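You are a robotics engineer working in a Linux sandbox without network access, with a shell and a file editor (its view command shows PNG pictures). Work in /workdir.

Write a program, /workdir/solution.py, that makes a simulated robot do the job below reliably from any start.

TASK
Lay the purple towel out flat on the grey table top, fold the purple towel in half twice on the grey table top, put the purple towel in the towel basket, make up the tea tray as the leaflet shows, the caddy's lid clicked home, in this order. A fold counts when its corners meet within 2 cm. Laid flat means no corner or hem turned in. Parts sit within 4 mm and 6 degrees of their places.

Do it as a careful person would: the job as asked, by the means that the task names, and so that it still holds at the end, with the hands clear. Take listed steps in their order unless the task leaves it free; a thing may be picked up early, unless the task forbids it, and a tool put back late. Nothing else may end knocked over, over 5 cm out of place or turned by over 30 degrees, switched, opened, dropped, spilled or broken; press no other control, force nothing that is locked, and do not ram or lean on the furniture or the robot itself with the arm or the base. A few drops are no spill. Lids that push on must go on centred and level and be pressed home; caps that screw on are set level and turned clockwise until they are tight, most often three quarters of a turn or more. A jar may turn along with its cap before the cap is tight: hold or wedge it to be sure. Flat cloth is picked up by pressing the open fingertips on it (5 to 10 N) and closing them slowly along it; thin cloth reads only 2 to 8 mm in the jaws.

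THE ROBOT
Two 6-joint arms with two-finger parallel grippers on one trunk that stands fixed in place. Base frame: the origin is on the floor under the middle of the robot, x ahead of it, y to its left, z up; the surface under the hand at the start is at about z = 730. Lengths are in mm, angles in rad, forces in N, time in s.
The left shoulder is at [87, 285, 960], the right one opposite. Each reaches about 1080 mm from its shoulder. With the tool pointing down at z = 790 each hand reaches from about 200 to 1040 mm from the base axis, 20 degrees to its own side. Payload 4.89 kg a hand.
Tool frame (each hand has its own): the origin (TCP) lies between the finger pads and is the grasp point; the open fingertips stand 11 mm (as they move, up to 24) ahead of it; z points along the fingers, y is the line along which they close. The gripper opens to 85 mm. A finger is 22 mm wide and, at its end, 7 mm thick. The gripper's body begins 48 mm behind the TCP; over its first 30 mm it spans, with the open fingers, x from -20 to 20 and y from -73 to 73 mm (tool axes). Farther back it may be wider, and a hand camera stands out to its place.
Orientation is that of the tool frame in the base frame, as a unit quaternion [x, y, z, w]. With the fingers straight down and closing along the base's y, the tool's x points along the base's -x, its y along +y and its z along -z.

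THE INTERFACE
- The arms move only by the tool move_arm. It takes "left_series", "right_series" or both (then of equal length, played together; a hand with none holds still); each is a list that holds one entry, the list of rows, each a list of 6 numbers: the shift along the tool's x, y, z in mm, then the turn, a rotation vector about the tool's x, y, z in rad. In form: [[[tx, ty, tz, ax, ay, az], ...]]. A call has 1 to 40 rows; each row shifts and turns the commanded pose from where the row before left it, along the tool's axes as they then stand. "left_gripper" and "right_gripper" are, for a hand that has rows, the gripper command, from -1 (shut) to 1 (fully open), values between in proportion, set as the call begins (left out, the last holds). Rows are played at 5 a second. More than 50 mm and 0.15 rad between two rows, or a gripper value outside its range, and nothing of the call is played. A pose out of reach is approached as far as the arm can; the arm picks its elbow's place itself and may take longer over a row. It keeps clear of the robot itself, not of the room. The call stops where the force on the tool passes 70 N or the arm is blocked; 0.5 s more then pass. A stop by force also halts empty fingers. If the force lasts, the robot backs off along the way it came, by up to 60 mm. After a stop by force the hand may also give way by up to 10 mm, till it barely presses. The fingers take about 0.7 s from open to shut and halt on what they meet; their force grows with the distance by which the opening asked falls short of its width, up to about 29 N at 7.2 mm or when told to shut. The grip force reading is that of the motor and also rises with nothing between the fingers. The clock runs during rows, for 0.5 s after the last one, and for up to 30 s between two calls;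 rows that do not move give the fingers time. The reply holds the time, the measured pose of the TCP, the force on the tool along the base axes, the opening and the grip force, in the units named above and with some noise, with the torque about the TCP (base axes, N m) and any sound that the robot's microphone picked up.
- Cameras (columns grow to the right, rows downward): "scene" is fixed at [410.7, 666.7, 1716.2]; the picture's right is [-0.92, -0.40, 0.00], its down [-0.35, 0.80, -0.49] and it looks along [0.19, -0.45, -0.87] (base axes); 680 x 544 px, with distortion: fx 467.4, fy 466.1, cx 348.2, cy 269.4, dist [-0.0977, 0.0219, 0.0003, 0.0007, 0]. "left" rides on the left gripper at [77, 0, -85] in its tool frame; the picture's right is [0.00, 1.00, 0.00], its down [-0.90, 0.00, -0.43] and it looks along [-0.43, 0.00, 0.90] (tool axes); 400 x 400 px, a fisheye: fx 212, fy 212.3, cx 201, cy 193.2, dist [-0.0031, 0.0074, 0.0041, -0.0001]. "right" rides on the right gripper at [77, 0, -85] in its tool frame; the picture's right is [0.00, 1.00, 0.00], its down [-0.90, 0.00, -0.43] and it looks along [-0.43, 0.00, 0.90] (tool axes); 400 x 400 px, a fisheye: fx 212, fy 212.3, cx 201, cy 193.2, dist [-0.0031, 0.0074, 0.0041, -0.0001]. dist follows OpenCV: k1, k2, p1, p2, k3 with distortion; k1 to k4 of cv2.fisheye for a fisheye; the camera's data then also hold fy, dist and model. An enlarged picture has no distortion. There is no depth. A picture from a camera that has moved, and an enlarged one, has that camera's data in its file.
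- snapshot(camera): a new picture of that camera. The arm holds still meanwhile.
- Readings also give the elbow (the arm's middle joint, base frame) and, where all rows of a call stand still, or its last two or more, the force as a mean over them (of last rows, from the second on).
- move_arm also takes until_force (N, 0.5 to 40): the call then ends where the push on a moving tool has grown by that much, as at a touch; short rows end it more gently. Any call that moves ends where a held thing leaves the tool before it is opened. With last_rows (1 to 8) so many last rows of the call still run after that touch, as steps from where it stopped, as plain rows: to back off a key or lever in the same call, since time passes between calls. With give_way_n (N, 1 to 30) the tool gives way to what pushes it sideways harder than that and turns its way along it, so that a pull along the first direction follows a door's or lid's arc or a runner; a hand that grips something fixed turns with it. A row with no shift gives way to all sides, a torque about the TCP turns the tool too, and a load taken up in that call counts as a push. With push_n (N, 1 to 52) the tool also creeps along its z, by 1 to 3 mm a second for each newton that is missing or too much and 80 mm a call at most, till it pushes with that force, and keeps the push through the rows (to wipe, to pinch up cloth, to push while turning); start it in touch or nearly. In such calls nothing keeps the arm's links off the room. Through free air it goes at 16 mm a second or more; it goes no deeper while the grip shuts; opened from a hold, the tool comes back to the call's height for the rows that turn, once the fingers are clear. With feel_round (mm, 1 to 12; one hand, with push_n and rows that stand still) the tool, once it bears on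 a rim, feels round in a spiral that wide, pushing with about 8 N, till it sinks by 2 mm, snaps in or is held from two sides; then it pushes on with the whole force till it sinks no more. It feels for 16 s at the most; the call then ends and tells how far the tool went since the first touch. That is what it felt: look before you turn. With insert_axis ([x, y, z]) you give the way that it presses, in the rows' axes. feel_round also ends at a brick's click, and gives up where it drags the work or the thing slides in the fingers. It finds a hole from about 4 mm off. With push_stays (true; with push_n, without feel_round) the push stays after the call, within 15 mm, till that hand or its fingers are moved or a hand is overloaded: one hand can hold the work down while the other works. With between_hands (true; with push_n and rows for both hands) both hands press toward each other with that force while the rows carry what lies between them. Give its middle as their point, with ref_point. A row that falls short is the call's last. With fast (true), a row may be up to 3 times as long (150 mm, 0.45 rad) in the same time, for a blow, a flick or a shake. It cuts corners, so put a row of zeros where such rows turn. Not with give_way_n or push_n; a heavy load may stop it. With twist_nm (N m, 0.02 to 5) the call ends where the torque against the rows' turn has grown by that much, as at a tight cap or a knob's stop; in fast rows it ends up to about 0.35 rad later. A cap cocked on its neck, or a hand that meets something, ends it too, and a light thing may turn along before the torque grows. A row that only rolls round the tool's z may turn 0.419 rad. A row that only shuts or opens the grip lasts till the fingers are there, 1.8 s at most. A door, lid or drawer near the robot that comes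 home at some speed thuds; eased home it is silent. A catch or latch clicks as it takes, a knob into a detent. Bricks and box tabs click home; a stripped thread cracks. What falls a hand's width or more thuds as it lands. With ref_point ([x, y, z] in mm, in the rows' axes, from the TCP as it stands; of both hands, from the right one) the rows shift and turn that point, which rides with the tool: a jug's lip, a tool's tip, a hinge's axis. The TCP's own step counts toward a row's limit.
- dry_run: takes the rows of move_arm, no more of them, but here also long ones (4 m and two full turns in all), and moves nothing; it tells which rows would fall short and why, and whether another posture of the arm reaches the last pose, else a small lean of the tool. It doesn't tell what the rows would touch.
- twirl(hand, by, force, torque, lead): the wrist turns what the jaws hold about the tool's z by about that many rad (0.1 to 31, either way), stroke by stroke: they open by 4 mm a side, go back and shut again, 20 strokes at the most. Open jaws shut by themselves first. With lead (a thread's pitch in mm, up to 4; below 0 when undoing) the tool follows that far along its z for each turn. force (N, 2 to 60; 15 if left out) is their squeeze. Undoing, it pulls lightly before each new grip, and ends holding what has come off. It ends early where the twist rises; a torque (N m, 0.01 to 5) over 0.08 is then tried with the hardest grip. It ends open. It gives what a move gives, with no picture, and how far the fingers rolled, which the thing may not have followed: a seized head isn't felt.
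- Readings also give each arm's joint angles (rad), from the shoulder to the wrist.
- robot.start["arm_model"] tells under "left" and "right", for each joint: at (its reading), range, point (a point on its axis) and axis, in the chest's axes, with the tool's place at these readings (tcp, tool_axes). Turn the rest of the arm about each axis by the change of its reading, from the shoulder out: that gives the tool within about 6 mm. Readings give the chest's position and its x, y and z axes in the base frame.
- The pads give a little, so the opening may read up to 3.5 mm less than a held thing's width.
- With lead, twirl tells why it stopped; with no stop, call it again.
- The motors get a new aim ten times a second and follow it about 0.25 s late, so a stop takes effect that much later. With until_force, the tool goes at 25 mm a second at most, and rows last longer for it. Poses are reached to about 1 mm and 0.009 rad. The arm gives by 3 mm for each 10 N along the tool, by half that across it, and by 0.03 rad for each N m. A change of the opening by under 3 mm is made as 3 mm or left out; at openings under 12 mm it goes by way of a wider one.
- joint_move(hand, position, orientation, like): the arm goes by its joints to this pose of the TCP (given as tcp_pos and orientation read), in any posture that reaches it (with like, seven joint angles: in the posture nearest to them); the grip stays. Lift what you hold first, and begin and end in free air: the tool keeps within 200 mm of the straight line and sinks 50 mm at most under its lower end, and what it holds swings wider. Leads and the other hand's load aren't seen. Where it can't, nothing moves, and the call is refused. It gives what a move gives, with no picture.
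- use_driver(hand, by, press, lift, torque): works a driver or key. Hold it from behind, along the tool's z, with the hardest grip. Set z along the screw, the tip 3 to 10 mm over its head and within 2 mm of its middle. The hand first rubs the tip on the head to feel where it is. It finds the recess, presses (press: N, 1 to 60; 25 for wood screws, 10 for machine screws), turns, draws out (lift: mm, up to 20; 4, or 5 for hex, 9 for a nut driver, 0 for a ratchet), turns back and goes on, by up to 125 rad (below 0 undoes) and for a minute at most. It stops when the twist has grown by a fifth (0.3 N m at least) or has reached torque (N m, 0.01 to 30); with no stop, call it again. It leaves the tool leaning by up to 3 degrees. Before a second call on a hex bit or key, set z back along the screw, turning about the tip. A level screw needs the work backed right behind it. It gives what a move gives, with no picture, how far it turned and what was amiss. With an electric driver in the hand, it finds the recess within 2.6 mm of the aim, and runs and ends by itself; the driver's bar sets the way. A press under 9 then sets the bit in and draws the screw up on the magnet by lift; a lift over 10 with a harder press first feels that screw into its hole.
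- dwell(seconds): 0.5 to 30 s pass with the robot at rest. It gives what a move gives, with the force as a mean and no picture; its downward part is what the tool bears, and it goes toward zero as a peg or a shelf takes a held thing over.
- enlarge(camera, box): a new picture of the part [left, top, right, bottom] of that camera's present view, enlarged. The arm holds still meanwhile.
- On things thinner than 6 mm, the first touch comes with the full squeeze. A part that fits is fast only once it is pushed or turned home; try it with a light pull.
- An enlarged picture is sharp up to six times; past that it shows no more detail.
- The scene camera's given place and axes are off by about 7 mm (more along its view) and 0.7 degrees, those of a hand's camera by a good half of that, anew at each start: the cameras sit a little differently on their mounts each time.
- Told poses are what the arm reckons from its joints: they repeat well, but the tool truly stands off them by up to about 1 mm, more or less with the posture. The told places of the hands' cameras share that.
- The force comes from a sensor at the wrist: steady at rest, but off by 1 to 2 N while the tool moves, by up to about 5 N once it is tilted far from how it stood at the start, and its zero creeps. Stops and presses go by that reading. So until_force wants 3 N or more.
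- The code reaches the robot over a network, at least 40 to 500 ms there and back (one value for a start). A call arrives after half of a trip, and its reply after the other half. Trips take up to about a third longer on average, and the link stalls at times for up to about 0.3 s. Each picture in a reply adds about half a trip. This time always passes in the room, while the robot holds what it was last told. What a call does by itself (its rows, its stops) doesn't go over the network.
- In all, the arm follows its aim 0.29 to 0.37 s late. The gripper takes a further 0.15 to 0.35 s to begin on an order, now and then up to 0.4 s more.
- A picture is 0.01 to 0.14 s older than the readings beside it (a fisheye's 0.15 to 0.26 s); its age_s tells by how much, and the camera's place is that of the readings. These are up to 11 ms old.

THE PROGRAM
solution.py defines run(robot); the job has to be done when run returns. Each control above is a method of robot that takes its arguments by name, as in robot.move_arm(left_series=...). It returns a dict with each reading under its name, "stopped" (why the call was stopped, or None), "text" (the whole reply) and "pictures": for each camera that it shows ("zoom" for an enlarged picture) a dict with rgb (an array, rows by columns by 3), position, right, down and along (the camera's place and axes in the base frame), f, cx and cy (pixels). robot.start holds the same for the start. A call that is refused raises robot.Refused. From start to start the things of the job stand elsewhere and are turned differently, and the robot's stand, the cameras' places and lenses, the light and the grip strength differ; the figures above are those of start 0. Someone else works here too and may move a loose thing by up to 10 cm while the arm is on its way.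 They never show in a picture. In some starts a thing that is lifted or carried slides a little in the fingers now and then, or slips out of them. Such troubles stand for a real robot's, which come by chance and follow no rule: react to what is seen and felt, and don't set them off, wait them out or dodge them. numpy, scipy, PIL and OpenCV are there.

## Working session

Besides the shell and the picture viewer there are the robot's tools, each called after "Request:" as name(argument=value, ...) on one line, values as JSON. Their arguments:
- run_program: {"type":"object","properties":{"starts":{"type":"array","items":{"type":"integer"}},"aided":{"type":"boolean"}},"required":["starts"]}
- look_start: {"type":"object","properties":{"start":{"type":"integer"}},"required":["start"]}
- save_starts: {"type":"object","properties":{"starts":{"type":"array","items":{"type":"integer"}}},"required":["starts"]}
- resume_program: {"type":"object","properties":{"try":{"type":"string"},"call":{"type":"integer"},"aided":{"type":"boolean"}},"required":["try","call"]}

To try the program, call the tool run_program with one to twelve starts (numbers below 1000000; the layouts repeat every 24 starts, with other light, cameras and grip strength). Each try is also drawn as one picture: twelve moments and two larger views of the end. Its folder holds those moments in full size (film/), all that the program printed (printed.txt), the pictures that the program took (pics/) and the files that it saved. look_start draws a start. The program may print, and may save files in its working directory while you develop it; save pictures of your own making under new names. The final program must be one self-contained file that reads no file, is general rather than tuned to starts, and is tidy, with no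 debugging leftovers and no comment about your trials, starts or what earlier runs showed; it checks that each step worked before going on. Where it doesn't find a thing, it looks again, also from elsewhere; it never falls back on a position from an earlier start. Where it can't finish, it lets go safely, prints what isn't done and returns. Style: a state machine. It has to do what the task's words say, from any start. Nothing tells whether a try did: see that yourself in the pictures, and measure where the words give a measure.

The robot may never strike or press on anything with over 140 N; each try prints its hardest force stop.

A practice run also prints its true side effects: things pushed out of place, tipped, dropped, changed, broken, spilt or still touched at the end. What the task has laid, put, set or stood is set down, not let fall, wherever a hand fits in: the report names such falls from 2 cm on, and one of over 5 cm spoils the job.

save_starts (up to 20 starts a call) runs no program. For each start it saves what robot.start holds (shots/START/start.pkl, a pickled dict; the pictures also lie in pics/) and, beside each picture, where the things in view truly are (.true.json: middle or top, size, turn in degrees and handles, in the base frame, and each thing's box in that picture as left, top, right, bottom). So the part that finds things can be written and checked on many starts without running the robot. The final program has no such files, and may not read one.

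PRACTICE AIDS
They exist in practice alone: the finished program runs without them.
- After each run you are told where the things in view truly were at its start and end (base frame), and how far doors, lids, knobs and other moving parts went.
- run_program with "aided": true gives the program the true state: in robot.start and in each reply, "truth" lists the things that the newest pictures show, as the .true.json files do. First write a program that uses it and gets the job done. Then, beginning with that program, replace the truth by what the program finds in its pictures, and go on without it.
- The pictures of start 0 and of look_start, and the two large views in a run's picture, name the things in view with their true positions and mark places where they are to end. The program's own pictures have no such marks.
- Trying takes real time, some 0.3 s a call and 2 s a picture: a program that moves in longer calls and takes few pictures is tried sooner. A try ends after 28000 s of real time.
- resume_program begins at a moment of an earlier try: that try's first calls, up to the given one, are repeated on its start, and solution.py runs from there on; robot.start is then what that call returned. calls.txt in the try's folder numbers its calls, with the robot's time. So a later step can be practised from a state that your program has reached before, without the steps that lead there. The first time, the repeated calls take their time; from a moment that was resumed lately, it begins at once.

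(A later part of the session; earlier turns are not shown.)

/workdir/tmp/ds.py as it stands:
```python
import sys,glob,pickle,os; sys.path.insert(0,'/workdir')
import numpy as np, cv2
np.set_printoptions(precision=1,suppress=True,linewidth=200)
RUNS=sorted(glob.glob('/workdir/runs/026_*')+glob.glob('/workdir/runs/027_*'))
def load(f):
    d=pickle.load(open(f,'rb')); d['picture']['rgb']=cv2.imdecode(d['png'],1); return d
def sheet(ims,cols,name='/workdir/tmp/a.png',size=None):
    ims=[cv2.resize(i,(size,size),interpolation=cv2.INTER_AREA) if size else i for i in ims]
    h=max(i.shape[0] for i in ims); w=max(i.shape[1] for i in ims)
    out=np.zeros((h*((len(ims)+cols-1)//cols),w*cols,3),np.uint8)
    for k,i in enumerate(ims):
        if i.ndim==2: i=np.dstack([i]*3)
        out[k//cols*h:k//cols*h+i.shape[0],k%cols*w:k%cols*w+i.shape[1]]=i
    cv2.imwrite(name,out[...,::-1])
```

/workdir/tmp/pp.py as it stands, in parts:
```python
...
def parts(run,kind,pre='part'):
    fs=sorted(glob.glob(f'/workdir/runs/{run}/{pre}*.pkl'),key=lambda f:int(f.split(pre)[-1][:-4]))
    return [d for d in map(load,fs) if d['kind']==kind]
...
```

```bash
cd /workdir && cat src/g_job.py
```

```text
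# ----------------------------------------------------------------------- job

class Job:
    """The state machine: each state does one step, checks it and names the next state."""

    MOST_VISITS = {"survey": 16, "make_room": 40, "spread": 10, "turn_pad": 6, "assemble": 45, "recover": 30}

    def __init__(self, robot):
        self.rig, self.world = Rig(robot), World()
        self.surveyor = Surveyor(self.rig, self.world)
        self.planner = Planner(self.rig, self.world)
        self.mover = Mover(self.rig, self.world)
        self.towel = Towel(self.rig, self.world)
        self.failures = (Trouble, robot.Refused, ArithmeticError, LookupError, ValueError, cv2.error)
        self.corners = None
        self.tray_home = None
        self.stowed = False

    def run(self, state="survey"):
        visits = Counter()
        while state:
            visits[state] += 1
            if visits[state] > self.MOST_VISITS.get(state, 60):
                print(f"Giving up: too many tries at '{state}'.")
                break
            STATE(self, state)
            try:
                state = getattr(self, state)()
            except Replan as reason:
                print(f"Planning anew: {reason}.")
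            except self.failures as reason:
                print(f"Trouble in '{state}': {reason}.")
                NOTE("TROUBLE", state, reason, TRACE(reason))
                state = "recover"
        self.finish()

    # States

    def survey(self):
        missing = self.surveyor.survey()
        NOTE("missing", missing)
        if self.stowed:
            return "return_tray"
        if "towel" in missing:
            raise Trouble("the towel was not found")
        return "make_room"

    def make_room(self):
        """Clear the folding place, one part at a time, and slide the tray aside if need be."""
        world, towel = self.world, self.towel
        towel.look(towel.middle())
        towel.zone, shift = self.choose_folding_place()
        NOTE("zone", towel.zone, shift)

        hand = towel.landing()[-1]

        def gap(points):
            return np.min([box_gap(points, towel.zone, 0, np.full(2, TOWEL_SIDE / 2)) - 48,
                           -depth_inside(world.towel, points[:, :2]) - 35, self.tray_lane(points, shift),
                           segment_gap(points, hand, backed_off(hand, 150)) - 50], 0)

        self.clear(gap)
        if shift:
            self.surveyor.measure_tray()
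            if self.tray_home is None:
                self.tray_home = world.tray
            self.mover.slide_tray(shift)
            self.surveyor.measure_tray()
        return self.judge_towel(towel.middle())

    def judge_towel(self, centre):
        """Look at the towel and name the state that it needs next."""
        self.corners = self.towel.tidy_corners(self.towel.look(centre))
        if JUDGED(self):
            return "return_tray"
        if self.corners is None:
            return "spread"
        if self.towel.in_basket():
            self.stowed = True
            return "return_tray"
        if self.towel.folds < 2:
            return ("fold_first", "fold_second")[self.towel.folds]
        inward = self.towel.open_corner(self.corners)[1]
        return "stow" if abs(bearing(inward) - Towel.PAD_BEARING) < 20 else "turn_pad"

    def spread(self):
        return self.judge_towel(self.towel.spread())

    def fold_first(self):
        self.towel.fold_first(self.corners)
        return self.judge_towel(self.corners.T @ [3, 3, 1, 1] / 8)

    def fold_second(self):
        self.towel.fold_second(self.corners)
        return self.judge_towel(self.corners.T @ [3, 1, 1, 3] / 8)

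    def turn_pad(self):
        return self.judge_towel(self.towel.turn_pad(self.corners))

    def stow(self):
        self.world.basket = self.surveyor.measure("basket", self.world.basket)
        self.towel.stow(self.corners)
        return self.judge_towel(self.world.basket[:2])

    def return_tray(self):
        world = self.world
        self.surveyor.measure_tray()
        if self.tray_home is not None:
            shift = self.tray_home[1] - world.tray[1]
            if abs(shift) > 12:
                self.clear(lambda points: self.tray_lane(points, shift))
                self.mover.slide_tray(shift)
                return "return_tray"
            self.tray_home = None
        return "assemble"

    def assemble(self):
        """Make one move toward the leaflet's next step."""
        world, planner = self.world, self.planner
        step = next((step for step in LEAFLET if not world.seated(step)), None)
        if step is None:
            return "inspect"
        seat = world.seat(step)
        parts = sorted((part for part in world.loose_parts() if part.kind == step.kind),
                       key=lambda part: distance(part.place, seat))
        if not parts:
            raise Trouble(f"the {step.kind} was not found")
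        self.clear(lambda points: box_gap(points, world.tray, world.tray[3], TRAY_HALF - 12))
        move = first(planner.to_seat(part, seat) for part in parts)
        if move:
            NOTE("seat", move.part.kind, move.part.place, move.side, move.grasp.at(move.part.place), move.target)
            self.mover.seat(move, step)
            move.part.step = step
            self.surveyor.measure_tray()
            self.surveyor.check_seat(move.part)
            return "assemble"
        neighbours = sorted((other for other in world.loose_parts() if other not in parts),
                            key=lambda other: distance(other.place, parts[0].place))
        move = first(chain((planner.to_spot(part, seat=seat) for part in parts),
                           (planner.to_spot(other, lambda points: np.linalg.norm(points - parts[0].place[:2], axis=1) - 150)
                            for other in neighbours[:2])))
        if move is None:
            raise Trouble(f"the {step.kind} cannot be reached")
        NOTE("relay", move.part.kind, move.part.place, move.side, move.grasp.at(move.part.place), move.target)
        self.mover.park(move)
        return "assemble"

    def inspect(self):
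        """A last look at the finished tray."""
        if not all(map(self.world.seated, LEAFLET)):
            return "assemble"
        self.surveyor.measure_tray()
        for part in self.world.top_parts():
            self.surveyor.check_seat(part)
        return None

    def recover(self):
        """Put down whatever is held and take the hands out, so that the table can be read anew."""
        for step in (self.towel.lay_down, self.mover.put_back, self.rig.withdraw):
            try:
                step()
            except self.failures as reason:
                print(f"Trouble while recovering: {reason}.")
        self.towel.holders, self.mover.holding = [], None
        return "survey"

    def finish(self):
        self.recover()
        try:
            self.rig.rest(*SIDES)
        except self.failures as reason:
            print(f"The hands did not reach their rest: {reason}.")
        undone = ["the towel"] * (not self.stowed) + [step.kind for step in LEAFLET if not self.world.seated(step)]
        print("Not done: " + ", ".join(undone) + "." if undone else "The job is done.")

    # Helpers

    def choose_folding_place(self):
        """Where the towel will lie flat, and how far the tray has to make room for it."""
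        world, half = self.world, np.full(2, TOWEL_SIDE / 2)
        x = world.front + Towel.NEAR_HEM + half[0]
        tray, basket = wall_discs(world.tray, TRAY_HALF, 20), wall_discs(world.basket, BASKET_HALF, 28)
        away = np.sign(world.tray[1] - world.basket[1])
        choices = []
        for shift, y in product(away * np.arange(0, 200, 10), np.arange(world.right + 200, world.left - 200, 5)):
            zone = np.array([x, y])
            spare = min(box_gap(tray[:, :2] + [0, shift], zone, 0, half).min() - 22,
                        box_gap(basket, zone, 0, half).min() - 42)
            if spare > -12 and all(self.rig.arms[side].reaches(np.array([x + half[0], y + sign * half[1], 760, 0, 0, 0]))
                                  for side, sign in zip(SIDES, (1, -1))):
                crowd = sum(box_gap(part.place, zone, 0, half) < 78 for part in world.loose_parts())
                choices.append((100 * (shift != 0) + abs(shift) + 12 * crowd - 3 * min(spare, 12) - 10 * min(spare, 0), y, shift))
        if not choices:
            raise Trouble("there is no room to spread the towel")
        _, y, shift = min(choices)
        return np.array([x, y]), shift

    def tray_lane(self, points, shift):
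        """How far points are from what the tray and the hand need to slide by a shift."""
        tray = self.world.tray
        if not shift:
            return np.full(len(points), np.inf)
        gaps = [box_gap(points, tray[:2] + [0, shift * share], tray[3], TRAY_HALF) - 12 for share in (0.5, 1)]
        hand = tray[:2] + [0, shift + np.sign(shift) * 120]
        return np.min([*gaps, np.linalg.norm(points[:, :2] - hand, axis=1) - 60], 0)

    def clear(self, gap):
        """Park the loose parts that reach into a region, given by the distance from it."""
        for _ in range(len(LEAFLET) + 1):
            in_the_way = [part for part in self.world.loose_parts() if (gap(part.discs()) < part.discs()[:, 2]).any()]
            if not in_the_way:
                return
            move = first(self.planner.to_spot(part, lambda points: gap(points) - 8)
                         for part in sorted(in_the_way, key=lambda part: -part.place[1]))
            if move is None:
                break
            NOTE("park", move.part.kind, move.part.place, move.side, move.grasp.at(move.part.place), move.target)
            self.mover.park(move)
        raise Trouble(f"the {in_the_way[0].kind} cannot be moved out of the way")


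def first(candidates):
    return next(filter(None, candidates), None)


def run(robot):
    Job(robot).run()
```

```bash
cd /workdir && for s in 124 128; do echo "=== $s"; grep -v "^   #" runs/060_start$s/log.txt | grep -n -E "PART|check|TROUBLE|seated|pecked|socket|tipped|seat " | tail -40 | cut -c1-220; done
```

```text
=== 124
132:  * seated teapot lid 0.0
133:PART teapot lid true off [2.5 2.5] z 793.0 yaw 24.0 tilt 0.0 tray err [0.1 0.4]
134:  * check teapot lid [3.2 3.7] 0.0
139:  * seat teapot lid [813. 229. 730. 250.] left [813.  229.  772.6 355.    0.    0. ] [696.1 406.3 793.  260. ]
141:  * socket strainer [2.4 3.4]
142:  * seated teapot lid -0.2
143:PART teapot lid true off [1.5 3.5] z 793.0 yaw 23.0 tilt 0.0 tray err [0.1 0.2]
144:  * check teapot lid [2.5 4. ] 0.0
149:  * seat teapot lid [813. 229. 730. 250.] left [813.  229.  772.6 355.    0.    0. ] [696.1 406.5 793.  260. ]
151:  * socket strainer [2.6 3.3]
152:  * seated teapot lid 0.0
153:PART teapot lid true off [1.5 2.5] z 793.0 yaw 23.0 tilt 0.0 tray err [0.4 0.2]
154:  * check teapot lid [2.2 3.8] 0.0
159:  * seat teapot lid [813. 229. 730. 250.] left [813.  229.  772.6 355.    0.    0. ] [695.9 406.5 793.  260. ]
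161:  * socket strainer [2.9 3. ]
162:  * seated teapot lid -0.3
163:PART teapot lid true off [1.5 3.5] z 793.0 yaw 23.0 tilt 0.0 tray err [0.2 0.2]
164:  * check teapot lid [2.6 3.9] 0.0
169:  * seat teapot lid [813. 229. 730. 250.] left [813.  229.  772.6 355.    0.    0. ] [696.  406.5 793.  260. ]
171:  * socket strainer [2.5 3.4]
172:  * seated teapot lid 0.0
173:PART teapot lid true off [1.5 3.5] z 793.0 yaw 23.0 tilt 0.0 tray err [0.1 0. ]
174:  * check teapot lid [2.7 4.1] 0.0
179:  * seat teapot lid [813. 229. 730. 250.] left [813.  229.  772.6 355.    0.    0. ] [696.2 406.6 793.  260. ]
181:  * socket strainer [2.6 3.1]
182:  * seated teapot lid 0.1
183:PART teapot lid true off [1.5 3.5] z 793.0 yaw 23.0 tilt 0.0 tray err [0.1 0.3]
184:  * check teapot lid [2.4 4.2] 0.0
189:  * seat teapot lid [813. 229. 730. 250.] left [813.  229.  772.6 355.    0.    0. ] [696.2 406.4 793.  260. ]
191:  * socket strainer [2.3 3.6]
192:  * seated teapot lid 0.2
193:PART teapot lid true off [1.5 3.5] z 793.0 yaw 23.0 tilt 0.0 tray err [0.2 0.3]
194:  * check teapot lid [2.3 4.2] 0.0
199:  * seat teapot lid [813. 229. 730. 250.] left [813.  229.  772.6 355.    0.    0. ] [696.  406.4 793.  260. ]
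201:  * socket strainer [2.8 3.3]
202:  * seated teapot lid 0.1
203:PART teapot lid true off [2.5 2.5] z 793.0 yaw 23.0 tilt 0.0 tray err [0.2 0.3]
204:  * check teapot lid [3.2 3.5] 0.0
208:  * TROUBLE assemble stopped in row 7 (left hand): the held thing left the tool; the commanded pose is now the measured one 
218:  * TROUBLE assemble the teapot lid was not found 
=== 128
154:  * seat teapot lid [731. 593. 730. 280.] left [731.  593.  772.6 385.    0.    0. ] [739.  428.9 793.  270. ]
156:  * socket strainer [0.7 3.7]
157:  * seated teapot lid -0.3
158:PART teapot lid true off [-0.6  3.5] z 793.0 yaw -83.0 tilt 0.0 tray err [ 0.6 -0.6]
159:  * check teapot lid [0.7 4.4] 0.0
164:  * seat teapot lid [731. 593. 730. 280.] left [731.  593.  772.6 385.    0.    0. ] [739.1 428.9 793.  270. ]
166:  * socket strainer [1.2 3.5]
167:  * seated teapot lid 0.0
168:PART teapot lid true off [0.4 3.5] z 793.0 yaw -77.0 tilt 0.0 tray err [ 0.8 -0.3]
169:  * check teapot lid [0.9 4.2] 0.0
174:  * seat teapot lid [731. 593. 730. 280.] left [731.  593.  772.6 385.    0.    0. ] [739.  428.7 793.  270. ]
176:  * socket strainer [1.3 4.3]
177:  * seated teapot lid -0.3
178:PART teapot lid true off [0.4 3.5] z 793.0 yaw -71.0 tilt 0.0 tray err [ 0.6 -0.3]
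179:  * check teapot lid [0.8 4.4] 0.0
184:  * seat teapot lid [731. 593. 730. 280.] left [731.  593.  772.6 385.    0.    0. ] [739.2 428.6 793.  270. ]
186:  * socket strainer [0.9 4.2]
187:  * seated teapot lid -0.3
188:PART teapot lid true off [0.4 3.5] z 793.0 yaw -65.0 tilt 0.0 tray err [ 0.4 -0.5]
189:  * check teapot lid [0.7 4.3] 0.0
194:  * seat teapot lid [731. 593. 730. 280.] left [731.  593.  772.6 385.    0.    0. ] [739.4 428.8 793.  270. ]
196:  * socket strainer [1.  3.9]
197:  * seated teapot lid -0.3
198:PART teapot lid true off [0.4 3.5] z 793.0 yaw -58.0 tilt 0.0 tray err [ 0.6 -0.5]
199:  * check teapot lid [1.5 4.3] 0.0
204:  * seat teapot lid [731. 593. 730. 280.] left [731.  593.  772.6 385.    0.    0. ] [739.1 428.8 793.  270. ]
206:  * socket strainer [1.4 3.7]
207:  * seated teapot lid -0.1
208:PART teapot lid true off [0.4 3.5] z 793.0 yaw -52.0 tilt 0.0 tray err [ 0.8 -0.6]
209:  * check teapot lid [1.3 4.7] 0.0
214:  * seat teapot lid [731. 593. 730. 280.] left [731.  593.  772.6 385.    0.    0. ] [739. 429. 793. 270.]
216:  * socket strainer [1.7 4. ]
217:  * seated teapot lid 0.0
218:PART teapot lid true off [0.4 4.5] z 793.0 yaw -46.0 tilt 0.0 tray err [ 0.6 -0.5]
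219:  * check teapot lid [1.  4.7] 0.0
224:  * seat teapot lid [731. 593. 730. 280.] left [731.  593.  772.6 385.    0.    0. ] [739.2 428.9 793.  270. ]
226:  * socket strainer [1.2 3.6]
227:  * seated teapot lid -0.1
228:PART teapot lid true off [0.4 3.5] z 793.0 yaw -40.0 tilt 0.0 tray err [ 0.4 -0.7]
229:  * check teapot lid [1.1 4.1] 0.0
```

```bash
cd /workdir && cat tmp/pp.py; cat tmp/sh.py; cat tmp/tw.py; cat tmp/fake.py | head -70; cat tmp/smoke.py
```

```text
from ds import *
from solution import *
def parts(run,kind,pre='part'):
    fs=sorted(glob.glob(f'/workdir/runs/{run}/{pre}*.pkl'),key=lambda f:int(f.split(pre)[-1][:-4]))
    return [d for d in map(load,fs) if d['kind']==kind]
def viewof(d):
    v=View(d['picture'],grey=d['grey']); v.position,v.axes=d['position'],d['axes']; return v
if __name__=='__main__':
    kind=sys.argv[1]; n=int(sys.argv[2]); size=int(sys.argv[3]); out=[]
    for r in sys.argv[4:]:
        for d in parts(r,kind)[:n]:
            im=cv2.resize(d['picture']['rgb'],(size,size),interpolation=cv2.INTER_AREA); cv2.putText(im,r[-2:],(2,14),0,0.5,(255,255,255)); out.append(im)
    sheet(out,max(1,1500//size))
import cv2,numpy as np,sys,glob
fs=sorted(sum((glob.glob('/workdir/runs/'+p) for p in sys.argv[2:]),[])); n=int(sys.argv[1])
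ims=[cv2.resize(cv2.imread(f),(n,n),interpolation=cv2.INTER_AREA) for f in fs]; per=min(len(ims),1600//n)
ims+=[np.zeros_like(ims[0])]*(-len(ims)%per)
cv2.imwrite('/workdir/tmp/a.png',np.vstack([np.hstack(ims[i:i+per]) for i in range(0,len(ims),per)])); print(len(fs))
from ds import *
from solution import *
def plan(f,size=300,half=200,z=740):
    d=load(f); v=View(d['picture']); v.position,v.axes=d['position'],d['axes']; o=d['outline']; c=(o.min(0)+o.max(0))/2
    a=np.linspace(half,-half,size); P=at_height(np.stack(np.meshgrid(a,a,indexing='ij'),-1)+c,float(z))
    return np.clip(v.sample(v.rgb,P)*150/np.exp(d['grey'][1]),0,255).astype(np.uint8)
if __name__=='__main__':
    first,size=int(sys.argv[1]),int(sys.argv[2]); rs=sys.argv[3:]; out=[]; n=max(len(glob.glob(r+'/towel*.pkl')) for r in rs); idx=range(first,n+1)
    for r in rs:
        for i in idx:
            f=f'{r}/towel{i}.pkl'; im=plan(f,size) if os.path.exists(f) else np.zeros((size,size,3),np.uint8)
            cv2.putText(im,r.split('start')[-1]+':'+str(i),(2,12),0,0.4,(0,0,0)); out.append(im)
    per=max(1,1500//(size*len(idx))); sheet(out,len(idx)*min(per,len(rs)))
from ds import *
from solution import *
import solution, time
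class Fake:
    Refused=RuntimeError
    def __init__(s,n=4,verbose=True):
        s.start=pickle.load(open(f'/workdir/shots/{n}/start.pkl','rb')); s.r={k:v for k,v in s.start.items() if k!='pictures'}; s.r['text']=''; s.r['stopped']=None; s.verbose=verbose; s.w=5
    def move_arm(s,**k):
        for h in SIDES:
            if h+'_series' in k:
                p=np.array(s.r[h+'_tcp_pos'],float); R=Rotation.from_quat(s.r[h+'_orientation'])
                for row in k[h+'_series'][0]:
                    assert np.linalg.norm(row[:3])<=50 and np.linalg.norm(row[3:])<=0.15,row
                    p=p+R.apply(row[:3]); R=R*Rotation.from_rotvec(row[3:])
                s.r[h+'_tcp_pos']=p; s.r[h+'_orientation']=R.as_quat()
                if h+'_gripper' in k: s.r[h+'_grip_width']=max(s.w,(k[h+'_gripper']+1)*42.5)
                if s.verbose: print('  ',h[0],pose_from(p,R.as_matrix()),len(k[h+'_series'][0]),round(s.r[h+'_grip_width']),{a:b for a,b in k.items() if not a.endswith(('series','gripper'))})
        return dict(s.r)
def mk(run,call,n=4,verbose=True):
    f=Fake(n,verbose); job=Job(f); load_state(job,pickle.load(open(f'/workdir/runs/{run}/state{call}.pkl','rb'))); return f,job
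if __name__=='__main__':
    for V in (dict(splay=45),dict(hem=True,splay=45,press=0)):
        solution.TUNES.clear(); solution.TUNES.update(V)
        f,job=mk('040_start64',151,16); print('spread',V); job.towel.spread()
    f,job=mk('040_start64',179,16); print('fold2'); job.towel.fold_second(job.corners)
    f,job=mk('040_start64',199,16); T=job.towel; T.last_held=[job.corners[0]]; print('turn'); g=T.turn_pad(job.corners)
    k=g+turned(job.corners-job.corners.mean(0),55); print('stow'); T.stow(k)
from fake import *
class Stop(BaseException): pass
f=Fake(4,False); f.enlarge=lambda **k: (_ for _ in ()).throw(Stop())
try: solution.run(f)
except Stop: print('reached first picture')
f,job=mk('040_start64',151,16,True); print('spread'); print(job.towel.spread())
f,job=mk('048_start85',160,4,True); print('spread flat'); job.towel.pinch_tips(job.towel.tip_grips()); f.w=2; job.towel.pinch_tips(job.towel.tip_grips())
f,job=mk('048_start92',157,4,False); job.towel.fold_first(job.corners)
f,job=mk('048_start92',169,4,False); job.towel.fold_second(job.corners)
f,job=mk('048_start92',197,4,False); job.towel.turn_pad(job.corners); job.towel.stow(job.corners); print('ok')
```

```bash
cd /workdir && for s in 120 121 122 123 124 125 127 128 136 141 142 143; do echo "=== $s"; grep -v "^   #" runs/060_start$s/log.txt | grep -E "^PART (teapot|strainer)|check (teapot|strainer)|socket (teapot|strainer)|tipped" | head -9 | cut -c1-120; done
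```

```text
=== 120
  * tipped 0.41 [ 0.8  0.4 -2.6]
PART teapot true off [ 0.7 -1.2] z 738.0 yaw 2.0 tilt 0.0 tray err [1.5 0.9]
  * check teapot [ 0.8 -0.7] 1.11
  * socket teapot [ 1.5 -0.4]
PART strainer true off [ 0.4 -1.1] z 762.0 yaw -173.0 tilt 0.0 tray err [1.3 0.5]
  * check strainer [ 0.9 -0.4] 0.0
  * socket strainer [ 1.2 -1.3]
PART teapot lid true off [ 1.4 -3.1] z 793.0 yaw -111.0 tilt 0.0 tray err [1.4 0.9]
  * check teapot lid [ 1.5 -1.8] 0.0
=== 121
  * tipped 0.53 [-1.1 -0.1 -0.9]
PART teapot true off [-0.3  0.5] z 738.0 yaw 3.0 tilt 0.0 tray err [-0.3 -0.6]
  * check teapot [-0.6  0.6] 2.05
  * socket teapot [-0.5  0.4]
PART strainer true off [-1.6 -0.5] z 762.0 yaw 31.0 tilt 0.0 tray err [-0.1 -0.6]
  * check strainer [-1.3 -0.5] 0.0
  * socket strainer [-0.5 -0.9]
PART teapot lid true off [-0.6 -0.5] z 793.0 yaw -148.0 tilt 0.0 tray err [-0.3 -0.4]
  * check teapot lid [-0.9 -0.6] 0.0
=== 122
  * tipped 0.87 [1.1 1.1 0.1]
PART teapot true off [ 0.  -0.9] z 738.0 yaw 2.0 tilt 0.0 tray err [ 0.1 -0.4]
  * check teapot [-0.1 -1.3] 2.85
  * socket teapot [ 0.2 -1. ]
PART strainer true off [-1.3 -1.8] z 762.0 yaw -24.0 tilt 0.0 tray err [-0.1 -0.4]
  * check strainer [-0.9 -2.1] 0.0
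=== 123
  * tipped 0.63 [ 1.9  0.2 -1.1]
PART teapot true off [-0.7 -0.2] z 738.0 yaw -6.0 tilt 0.0 tray err [0.2 0.5]
  * check teapot [-0.5 -0.6] 5.72
  * tipped 1.0 [-0.7  0.6  1. ]
PART teapot true off [ 0.2 -0.3] z 738.0 yaw -1.0 tilt 0.0 tray err [-0.3  0.5]
  * check teapot [ 0.5 -0.2] 0.86
  * socket teapot [0.7 0.5]
PART strainer true off [1.2 0.6] z 762.0 yaw 121.0 tilt 0.0 tray err [-0.1  0.3]
  * check strainer [1.6 1.4] 0.0
=== 124
  * tipped -0.31 [ 1.4 -1.4 -2.6]
PART teapot true off [-0.6  0.6] z 738.0 yaw 2.0 tilt 0.0 tray err [0.4 0.5]
  * check teapot [0.1 1. ] 1.13
  * socket teapot [0.  1.5]
PART strainer true off [0.5 1.5] z 762.0 yaw -31.0 tilt 0.0 tray err [0.7 0.6]
  * check strainer [1.2 2.5] 0.0
  * socket strainer [1.7 2.6]
  * socket strainer [2.6 3.7]
PART teapot lid true off [0.5 3.5] z 793.0 yaw 27.0 tilt 0.0 tray err [0.5 0.3]
=== 125
  * tipped 5.55 [-0.4 -0.2 -1.3]
PART teapot true off [1.4 0.6] z 738.0 yaw -1.0 tilt 0.0 tray err [-0.3 -1.3]
  * check teapot [1.3 0.1] 1.02
  * socket teapot [2.2 0. ]
PART strainer true off [1.2 0.4] z 762.0 yaw -45.0 tilt 0.0 tray err [-0.5 -1.1]
  * check strainer [1.  0.7] 0.0
  * socket strainer [1.8 0.7]
PART teapot lid true off [2.2 0.4] z 793.0 yaw 34.0 tilt 0.0 tray err [-0.9 -0.9]
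  * check teapot lid [1.8 1.2] 0.0
=== 127
  * tipped 0.41 [-0.1 -0.5 -1.6]
PART teapot true off [-0.4  0.1] z 738.0 yaw 0.0 tilt 0.0 tray err [ 0.3 -0.3]
  * check teapot [ 0.  -0.6] 0.17
  * socket teapot [ 0.8 -0.4]
PART strainer true off [-0.3  0.2] z 762.0 yaw -42.0 tilt 0.0 tray err [ 0.2 -0.2]
  * check strainer [0.3 0.1] 0.0
  * socket strainer [0.7 0.5]
PART teapot lid true off [0.7 1.2] z 793.0 yaw 131.0 tilt 0.0 tray err [ 0.3 -0.2]
  * check teapot lid [0.8 1.5] 0.0
=== 128
  * tipped 0.15 [ 0.   0.3 -3.1]
PART teapot true off [0.8 1.4] z 738.0 yaw 0.0 tilt 0.0 tray err [ 0.6 -0.3]
  * check teapot [1.3 1.1] 0.28
  * socket teapot [1.4 1.6]
PART strainer true off [1.4 1.5] z 762.0 yaw 119.0 tilt 0.0 tray err [ 0.9 -0.4]
  * check strainer [2.  1.6] 0.0
  * socket strainer [2.6 1.7]
PART teapot lid true off [2.4 1.5] z 793.0 yaw -148.0 tilt 0.0 tray err [ 0.7 -0.4]
  * check teapot lid [3.2 2. ] 0.0
=== 136
  * tipped 1.24 [ 0.8 -0.8 -2.1]
PART teapot true off [ 0.1 -0.7] z 738.0 yaw 0.0 tilt 0.0 tray err [-1.5 -1. ]
  * check teapot [-1.   0.2] 0.18
  * socket teapot [-1.2  0.4]
PART strainer true off [0.1 0.6] z 762.0 yaw -55.0 tilt 0.0 tray err [-1.1 -1. ]
  * check strainer [-0.9  1.2] 0.0
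  * socket strainer [-0.8  1.5]
PART teapot lid true off [0.1 1.6] z 793.0 yaw 132.0 tilt 0.0 tray err [-1.5 -1. ]
  * check teapot lid [-0.9  1.8] 0.0
=== 141
  * tipped 4.25 [-1.1  0.6  0.1]
PART teapot true off [-1.1 -1.2] z 738.0 yaw -3.0 tilt 0.0 tray err [0.8 1.6]
  * check teapot [-0.2 -0.1] 3.58
  * socket teapot [ 0.2 -0.3]
PART strainer true off [-0.2 -1.1] z 762.0 yaw 89.0 tilt 0.0 tray err [0.3 1.8]
  * check strainer [ 1.2 -1.5] 0.0
  * socket strainer [ 1.4 -1.1]
PART teapot lid true off [-0.2 -3.1] z 793.0 yaw -151.0 tilt 0.0 tray err [0.7 1.5]
  * check teapot lid [ 0.8 -3. ] 0.0
=== 142
  * tipped 5.81 [-0.4 -0.5  1.6]
  * tipped 0.12 [ 0.2 -1.  -0.5]
PART teapot true off [ 0.  -0.3] z 738.0 yaw 2.0 tilt 0.0 tray err [-0.4  0.6]
  * check teapot [0.4 1.7] 1.1
  * socket teapot [0.2 0.7]
PART strainer true off [0.5 1. ] z 762.0 yaw 131.0 tilt 0.0 tray err [-0.4  0.5]
  * check strainer [0.3 1.1] 0.0
  * socket strainer [0.5 1.1]
PART teapot lid true off [-0.5 -0. ] z 793.0 yaw -113.0 tilt 0.0 tray err [-0.4  0.6]
=== 143
```

```bash
cd /workdir && cat runs/060_start128/printed.txt | tail -60 | cut -c1-260; ls runs/060_start128 | head -50
```

```text
Planning anew: the teapot lid sits too far off its place.
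Planning anew: the teapot lid sits too far off its place.
Planning anew: the teapot lid sits too far off its place.
Planning anew: the teapot lid sits too far off its place.
Planning anew: the teapot lid sits too far off its place.
Planning anew: the teapot lid sits too far off its place.
Planning anew: the teapot lid sits too far off its place.
Planning anew: the teapot lid sits too far off its place.
Planning anew: the teapot lid sits too far off its place.
Planning anew: the teapot lid sits too far off its place.
Planning anew: the teapot lid sits too far off its place.
Planning anew: the teapot lid sits too far off its place.
Planning anew: the teapot lid sits too far off its place.
Planning anew: the teapot lid sits too far off its place.
Planning anew: the teapot lid sits too far off its place.
Planning anew: the teapot lid sits too far off its place.
Planning anew: the teapot lid sits too far off its place.
Planning anew: the teapot lid sits too far off its place.
Traceback (most recent call last):
  File "solution.py", line 2158, in dev_run
    try: job.run(*([at] if at else []))
         ~~~~~~~^^^^^^^^^^^^^^^^^^^^^^^
  File "solution.py", line 1859, in run
    STATE(self, state)
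    ~~~~~^^^^^^^^^^^^^
  File "solution.py", line 2128, in STATE
    if spy.n-spy.n0>TUNE('calls',750): raise RuntimeError('dev call limit')
                                       ^^^^^^^^^^^^^^^^^^^^^^^^^^^^^^^^^^^^
RuntimeError: dev call limit

calls.txt
film
film.png
log.txt
part10.pkl
part11.pkl
part12.pkl
part13.pkl
part14.pkl
part15.pkl
part16.pkl
part17.pkl
part18.pkl
part19.pkl
part20.pkl
part21.pkl
part22.pkl
part23.pkl
part24.pkl
part25.pkl
part26.pkl
part27.pkl
part8.pkl
part9.pkl
pics
printed.txt
solution.py
state102.pkl
state120.pkl
state134.pkl
state154.pkl
state161.pkl
state177.pkl
state179.pkl
state199.pkl
state217.pkl
state232.pkl
state250.pkl
state283.pkl
state316.pkl
state349.pkl
state382.pkl
state415.pkl
state448.pkl
state481.pkl
state50.pkl
state514.pkl
state547.pkl
state580.pkl
state613.pkl
```

```bash
cd /workdir && s=120; grep -v "^   #" runs/060_start$s/log.txt | grep -n -A60 "seat sweet" | head -70 | cut -c1-220; cat runs/060_start$s/printed.txt | cut -c1-200
```

```text
103:  * seat sweet [ 498.  -313.   730.   -25.1] left [ 478.1 -303.7  762.5  -25.1    0.     0. ] [483.3 513.  738.  -87.1]
104-  * way [20, 20, 20, 20, 20, 20, 20, 20, 20, 20, 20, 20, 20, 20, 20, 20, 20, 20, 20, 20, 20, 20, 20, 20, 21, 44, 67, 79, 79, 79, 79, 79, 79, 89, 89]
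105-  * socket brackets [-0.1  3. ]
106-  * seated sweet 0.3
107-PART sweet true off [-0.8 -0.8] z 738.0 yaw 0.0 tilt 0.0 tray err [2.  3.4]
108-  * check sweet [-1.5  3.4] 0.18
109-=== assemble call 398 real 972
110-  * park sweet [481.3 516.8 738.  -87.2] left [481.3 516.8 770.5 -52.2   0.    0. ] [518.  667.  730.  -87.2]
111-  * TROUBLE assemble the sweet is not properly between the fingers 
112-=== recover call 404 real 981
113-=== survey call 406 real 985
114-  * leaflet 0.59 [942.2 218.9 730.    1. ]
115-  * trays [np.float32(0.27), np.float32(0.26)] baskets [np.float32(0.62), np.float32(0.37), np.float32(0.27)]
116-  * leaflet 0.46 [942.2 218.9 730.    1. ]
117-  * trays [np.float32(0.28), np.float32(0.27), np.float32(0.26), np.float32(0.22)] baskets [np.float32(0.62), np.float32(0.61), np.float32(0.55), np.float32(0.54), np.float32(0.51), np.float32(0.37), np.float32(0.27)
118-  * missing ['sweet']
119-=== return_tray call 448 real 1083
120-=== assemble call 450 real 1098
121-  * TROUBLE assemble the sweet was not found 
122-=== recover call 450 real 1098
123-=== survey call 450 real 1098
124-  * leaflet 0.57 [942.2 218.9 730.    1. ]
125-  * trays [np.float32(0.29), np.float32(0.26)] baskets [np.float32(0.62), np.float32(0.38), np.float32(0.29)]
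126-  * leaflet 0.46 [942.2 218.9 730.    1. ]
127-  * trays [np.float32(0.29), np.float32(0.28), np.float32(0.26), np.float32(0.21)] baskets [np.float32(0.62), np.float32(0.61), np.float32(0.56), np.float32(0.53), np.float32(0.51), np.float32(0.38), np.float32(0.29)
128-  * missing ['sweet']
129-=== return_tray call 492 real 1204
130-=== assemble call 494 real 1217
131-  * TROUBLE assemble the sweet was not found 
132-=== recover call 494 real 1217
133-=== survey call 494 real 1217
134-  * leaflet 0.6 [942.2 218.9 730.    1. ]
135-  * trays [np.float32(0.27), np.float32(0.26)] baskets [np.float32(0.61), np.float32(0.38), np.float32(0.29)]
136-  * missing []
137-=== return_tray call 515 real 1250
138-=== assemble call 517 real 1257
139-  * TROUBLE assemble the sweet cannot be reached 
140-=== recover call 517 real 1257
141-=== survey call 517 real 1257
142-  * leaflet 0.59 [942.2 218.9 730.    1. ]
143-  * trays [np.float32(0.27), np.float32(0.25)] baskets [np.float32(0.62), np.float32(0.37), np.float32(0.28)]
144-  * missing []
145-=== return_tray call 538 real 1292
146-=== assemble call 540 real 1298
147-  * TROUBLE assemble the sweet cannot be reached 
148-=== recover call 540 real 1298
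149-real 1300.4560186862946
Planning anew: the sweet sits too far off its place.
Trouble in 'assemble': the sweet is not properly between the fingers.
Trouble in 'assemble': the sweet was not found.
Trouble in 'assemble': the sweet was not found.
Trouble in 'assemble': the sweet cannot be reached.
Trouble in 'assemble': the sweet cannot be reached.
Giving up: too many tries at 'survey'.
Not done: sweet.
```

```bash
cd /workdir && for s in 120 121 122 123 124 125 127 128 136 141 142 143; do echo "=== $s"; grep "^PART" runs/060_start$s/log.txt | grep -v "teapot lid" | head -14 | sed -E 's/PART //; s/ true off//; s/ z [0-9.]+//; s/ tilt 0.0//' | tr '\n' ';' | cut -c1-900; echo; done; sed -n '/#39[0-9] /,/#406 /p' runs/060_start120/log.txt | cut -c1-230
```

```text
=== 120
teapot [ 0.7 -1.2] yaw 2.0 tray err [1.5 0.9];strainer [ 0.4 -1.1] yaw -173.0 tray err [1.3 0.5];caddy [-0.4 -1.3] yaw -99.0 tray err [1.2 0.8];inner lid [-0.4 -1.3] yaw 17.0 tray err [1.2 0.9];outer lid [-0.4 -0.3] yaw 81.0 tray err [ 1.9 -0. ];cup [0.1 1.6] yaw 61.0 tray err [2.  0.1];cup [-1.2 -0.3] yaw 174.0 tray err [1.6 3.9];sweet [-0.8 -0.8] yaw 0.0 tray err [2.  3.4];

=== 121
teapot [-0.3  0.5] yaw 3.0 tray err [-0.3 -0.6];strainer [-1.6 -0.5] yaw 31.0 tray err [-0.1 -0.6];caddy [-1.5  0.8] yaw -21.0 tray err [ 0.  -0.7];inner lid [1.5 0.8] yaw 93.0 tray err [-0.2 -0.7];outer lid [0.5 0.8] yaw 120.0 tray err [-0.  -0.7];cup [-0.2  0.6] yaw 138.0 tray err [ 0.1 -0.4];cup [0.1 0.5] yaw -109.0 tray err [-0.1 -0.3];sweet [-0.  1.] yaw 0.0 tray err [ 0.  -0.2];outer lid [0.5 0.8] yaw 120.0 tray err [-0.1 -0.2];cup [-0.2  0.6] yaw 138.0 tray err [-0.1 -0.2];cup [0.1 0.5] yaw -109.0 tray err [-0.1 -0.2];sweet [-0.  1.] yaw 0.0 tray err [-0.1 -0.2];

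=== 122
teapot [ 0.  -0.9] yaw 2.0 tray err [ 0.1 -0.4];strainer [-1.3 -1.8] yaw -24.0 tray err [-0.1 -0.4];

=== 123
teapot [-0.7 -0.2] yaw -6.0 tray err [0.2 0.5];teapot [ 0.2 -0.3] yaw -1.0 tray err [-0.3  0.5];strainer [1.2 0.6] yaw 121.0 tray err [-0.1  0.3];caddy [ 0.5 -1.1] yaw -6.0 tray err [-0.3  0.2];

=== 124
teapot [-0.6  0.6] yaw 2.0 tray err [0.4 0.5];strainer [0.5 1.5] yaw -31.0 tray err [0.7 0.6];

=== 125
teapot [1.4 0.6] yaw -1.0 tray err [-0.3 -1.3];strainer [1.2 0.4] yaw -45.0 tray err [-0.5 -1.1];caddy [0.2 0.7] yaw -71.0 tray err [-0.7 -1.1];inner lid [1.2 1.7] yaw 123.0 tray err [-0.5 -1.2];outer lid [0.2 0.7] yaw 174.0 tray err [-1.1 -0.6];cup [0.3 0.1] yaw -9.0 tray err [-0.5 -1.1];cup [0.4 0.4] yaw -52.0 tray err [-0.7 -0.5];sweet [-0.1  1. ] yaw 0.0 tray err [-0.8 -1. ];outer lid [0.2 0.7] yaw 173.0 tray err [-0.8 -1. ];cup [0.3 0.1] yaw -9.0 tray err [-0.8 -1. ];cup [0.4 0.4] yaw -52.0 tray err [-0.8 -1. ];sweet [-0.1  1. ] yaw 0.0 tray err [-0.8 -1. ];

=== 127
teapot [-0.4  0.1] yaw 0.0 tray err [ 0.3 -0.3];strainer [-0.3  0.2] yaw -42.0 tray err [ 0.2 -0.2];

=== 128
teapot [0.8 1.4] yaw 0.0 tray err [ 0.6 -0.3];strainer [1.4 1.5] yaw 119.0 tray err [ 0.9 -0.4];

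=== 136
teapot [ 0.1 -0.7] yaw 0.0 tray err [-1.5 -1. ];strainer [0.1 0.6] yaw -55.0 tray err [-1.1 -1. ];caddy [ 0.6 -0.7] yaw 28.0 tray err [-1.2 -1. ];

=== 141
teapot [-1.1 -1.2] yaw -3.0 tray err [0.8 1.6];strainer [-0.2 -1.1] yaw 89.0 tray err [0.3 1.8];caddy [ 0.1 -0.4] yaw 36.0 tray err [0.6 1.5];inner lid [ 1.1 -0.4] yaw -84.0 tray err [0.4 1.8];outer lid [ 0.1 -0.4] yaw 139.0 tray err [0.6 1.4];cup [-0.1 -0.6] yaw 20.0 tray err [0.8 1.6];cup [ 1.2 -0.6] yaw -156.0 tray err [0.6 1.3];sweet [-2.4 -1. ] yaw 0.0 tray err [0.7 1.5];outer lid [ 0.1 -0.4] yaw 139.0 tray err [0.7 1.5];cup [-0.1 -0.6] yaw 20.0 tray err [0.7 1.5];cup [ 1.2 -0.6] yaw -156.0 tray err [0.7 1.5];sweet [-2.4 -1. ] yaw 0.0 tray err [0.7 1.5];

=== 142
teapot [ 0.  -0.3] yaw 2.0 tray err [-0.4  0.6];strainer [0.5 1. ] yaw 131.0 tray err [-0.4  0.5];caddy [-0.3  0.1] yaw -19.0 tray err [-0.4  0.8];inner lid [0.7 0.1] yaw 31.0 tray err [-0.6  0.6];outer lid [0.7 0.1] yaw -157.0 tray err [-0.3  0.7];cup [ 0.1 -0.7] yaw 154.0 tray err [-0.7  0.5];cup [ 0.4 -0.1] yaw -87.0 tray err [-0.6  0.5];sweet [0.8 0.6] yaw 0.0 tray err [-0.6  0.1];outer lid [0.7 0.1] yaw -157.0 tray err [-0.5 -0. ];cup [ 0.1 -0.7] yaw 154.0 tray err [-0.5 -0. ];cup [ 0.4 -0.1] yaw -87.0 tray err [-0.5 -0. ];sweet [0.8 0.6] yaw 0.0 tray err [-0.5 -0. ];

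=== 143

   #390 775.7 l [481.5, 539.2, 786.7, -87.0, 0.2, 0.1] F[-1.0, 0.7, -0.7] w20.0 g38.6 j-121 {'until_force': 4}  
   #391 776.6 l [481.4, 539.3, 786.9, -87.0, 0.2, 0.2] F[-0.8, 0.7, -0.8] w20.0 g38.7 j-121   
   #392 779.2 l [481.7, 540.2, 771.2, -87.0, 0.2, 0.1] F[-0.3, 0.0, 1.0] w20.0 g39.2 j-121 {'until_force': 4} stopped in row 10 (left hand): the force on the tool changed by as much as was asked; the  
  * seated sweet 0.3
   #393 781.2 l [481.7, 540.2, 771.3, -87.0, 0.2, 0.2] F[-0.9, -0.1, 0.4] w26.8 g0.0 j-121   
   #394 782.3 l [481.3, 539.8, 801.2, -87.0, 0.2, 0.2] F[-0.8, 0.3, -0.3] w26.8 g0.0 j-121   
   #395 783.4 l [481.6, 539.7, 884.7, -87.0, -0.1, 0.2] F[-0.4, 0.6, -0.9] w26.8 g0.1 j-121   
   #396 787.3 l [615.7, 452.6, 948.2, -0.0, -4.9, 0.3] F[-1.1, 0.5, -0.1] w85.2 g0.0 j-16   
   #397 enlarge {'camera': 'left', 'box': [91, 7, 311, 227]}
   #398 enlarge {'camera': 'left', 'box': [197, 21, 297, 121]}
PART sweet true off [-0.8 -0.8] z 738.0 yaw 0.0 tilt 0.0 tray err [2.  3.4]
  * check sweet [-1.5  3.4] 0.18
=== assemble call 398 real 972
  * park sweet [481.3 516.8 738.  -87.2] left [481.3 516.8 770.5 -52.2   0.    0. ] [518.  667.  730.  -87.2]
   #399 791.2 l [481.0, 516.1, 885.1, -52.2, -0.3, 0.1] F[-0.6, 0.5, 0.0] w56.5 g0.0 j-83   
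   #400 enlarge {'camera': 'left', 'box': [136, 109, 266, 239]}
   #401 793.0 l [482.2, 514.7, 824.9, -52.2, -0.3, 0.1] F[-0.3, 0.3, -0.7] w56.5 g0.1 j-83   
   #402 enlarge {'camera': 'left', 'box': [117, 117, 285, 285]}
   #403 796.0 l [482.4, 514.8, 770.4, -52.2, -0.3, 0.0] F[-0.5, 0.4, 0.5] w56.5 g0.0 j-83 {'until_force': 6}  
   #404 798.4 l [482.8, 515.1, 772.3, -53.7, -0.3, -0.0] F[0.8, 0.3, 5.8] w35.5 g38.2 j-84   
  * TROUBLE assemble the sweet is not properly between the fingers 
=== recover call 404 real 981
   #405 801.2 l [483.4, 515.2, 773.5, -54.5, -0.1, 0.1] F[-0.8, 0.6, 0.7] w48.0 g0.1 j-85   
   #406 803.5 l [481.5, 514.4, 907.1, -51.3, -0.4, -0.2] F[-0.5, 1.2, -0.3] w48.0 g0.1 j-82   
```

```bash
cd /workdir/tmp && python3 - <<'E'
from pp import *
out=[]
for k in ('cup','sweet'):
    for d in parts('060_start120',k): out.append(cv2.resize(d['picture']['rgb'],(400,400)))
sheet(out,4)
E
ls ../runs/060_start120/pics | tail -5; ls ../runs/060_start120/pics | wc -l
```

```text
589_zoom.png
591_zoom.json
591_zoom.png
593_zoom.json
593_zoom.png
328
```

```bash
cd /workdir/runs/060_start120 && ls pics | grep -E "^(39[5-9]|3[3-7])" | head -40; grep -n "enlarge" log.txt | sed -n '/#33/,/#398/p' | head -20
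```

```text
330_zoom.json
330_zoom.png
331_zoom.json
331_zoom.png
333_zoom.json
333_zoom.png
336_zoom.json
336_zoom.png
341_zoom.json
341_zoom.png
349_zoom.json
349_zoom.png
350_zoom.json
350_zoom.png
352_zoom.json
352_zoom.png
354_zoom.json
354_zoom.png
360_zoom.json
360_zoom.png
369_zoom.json
369_zoom.png
371_zoom.json
371_zoom.png
377_zoom.json
377_zoom.png
396_zoom.json
396_zoom.png
34:   #33 enlarge {'camera': 'left', 'box': [207, 80, 341, 214]}
37:   #36 enlarge {'camera': 'left', 'box': [15, 114, 131, 230]}
39:   #38 enlarge {'camera': 'left', 'box': [132, 124, 266, 258]}
41:   #40 enlarge {'camera': 'left', 'box': [163, 91, 237, 165]}
44:   #43 enlarge {'camera': 'right', 'box': [134, 124, 268, 258]}
46:   #45 enlarge {'camera': 'right', 'box': [207, 81, 341, 215]}
48:   #47 enlarge {'camera': 'right', 'box': [74, 103, 208, 237]}
50:   #49 enlarge {'camera': 'right', 'box': [133, 123, 267, 257]}
52:   #51 enlarge {'camera': 'right', 'box': [164, 92, 238, 166]}
59:   #54 enlarge {'camera': 'left', 'box': [95, 11, 305, 221]}
63:   #56 enlarge {'camera': 'left', 'box': [141, 109, 259, 227]}
65:   #58 enlarge {'camera': 'left', 'box': [124, 115, 276, 267]}
71:   #63 enlarge {'camera': 'left', 'box': [122, 43, 278, 199]}
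81:   #71 enlarge {'camera': 'left', 'box': [139, 109, 263, 233]}
83:   #73 enlarge {'camera': 'left', 'box': [120, 116, 280, 276]}
89:   #78 enlarge {'camera': 'left', 'box': [116, 40, 284, 208]}
99:   #86 enlarge {'camera': 'left', 'box': [142, 107, 260, 225]}
101:   #88 enlarge {'camera': 'left', 'box': [124, 112, 276, 264]}
107:   #93 enlarge {'camera': 'left', 'box': [127, 47, 273, 193]}
117:   #101 enlarge {'camera': 'left', 'box': [136, 108, 266, 238]}
```

```bash
cd /workdir/tmp && python3 sh.py 750 '060_start120/pics/396_zoom.png' '060_start120/pics/349_zoom.png'; cat ../runs/060_start120/pics/396_zoom.json | cut -c1-600; cat ds.py
```

```text
2
{"position": [480.6, 426.7, 976.4], "right": [-0.6373, 0.7707, 0.0039], "down": [0.696, 0.5734, 0.4323], "along": [0.331, 0.2782, -0.9017], "f": 621.8, "cx": 203.6, "cy": 459.3, "age_s": 0.253}
import sys,glob,pickle,os; sys.path.insert(0,'/workdir')
import numpy as np, cv2
np.set_printoptions(precision=1,suppress=True,linewidth=200)
RUNS=sorted(glob.glob('/workdir/runs/026_*')+glob.glob('/workdir/runs/027_*'))
def load(f):
    d=pickle.load(open(f,'rb')); d['picture']['rgb']=cv2.imdecode(d['png'],1); return d
def sheet(ims,cols,name='/workdir/tmp/a.png',size=None):
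    ims=[cv2.resize(i,(size,size),interpolation=cv2.INTER_AREA) if size else i for i in ims]
    h=max(i.shape[0] for i in ims); w=max(i.shape[1] for i in ims)
    out=np.zeros((h*((len(ims)+cols-1)//cols),w*cols,3),np.uint8)
    for k,i in enumerate(ims):
        if i.ndim==2: i=np.dstack([i]*3)
        out[k//cols*h:k//cols*h+i.shape[0],k%cols*w:k%cols*w+i.shape[1]]=i
    cv2.imwrite(name,out[...,::-1])
```

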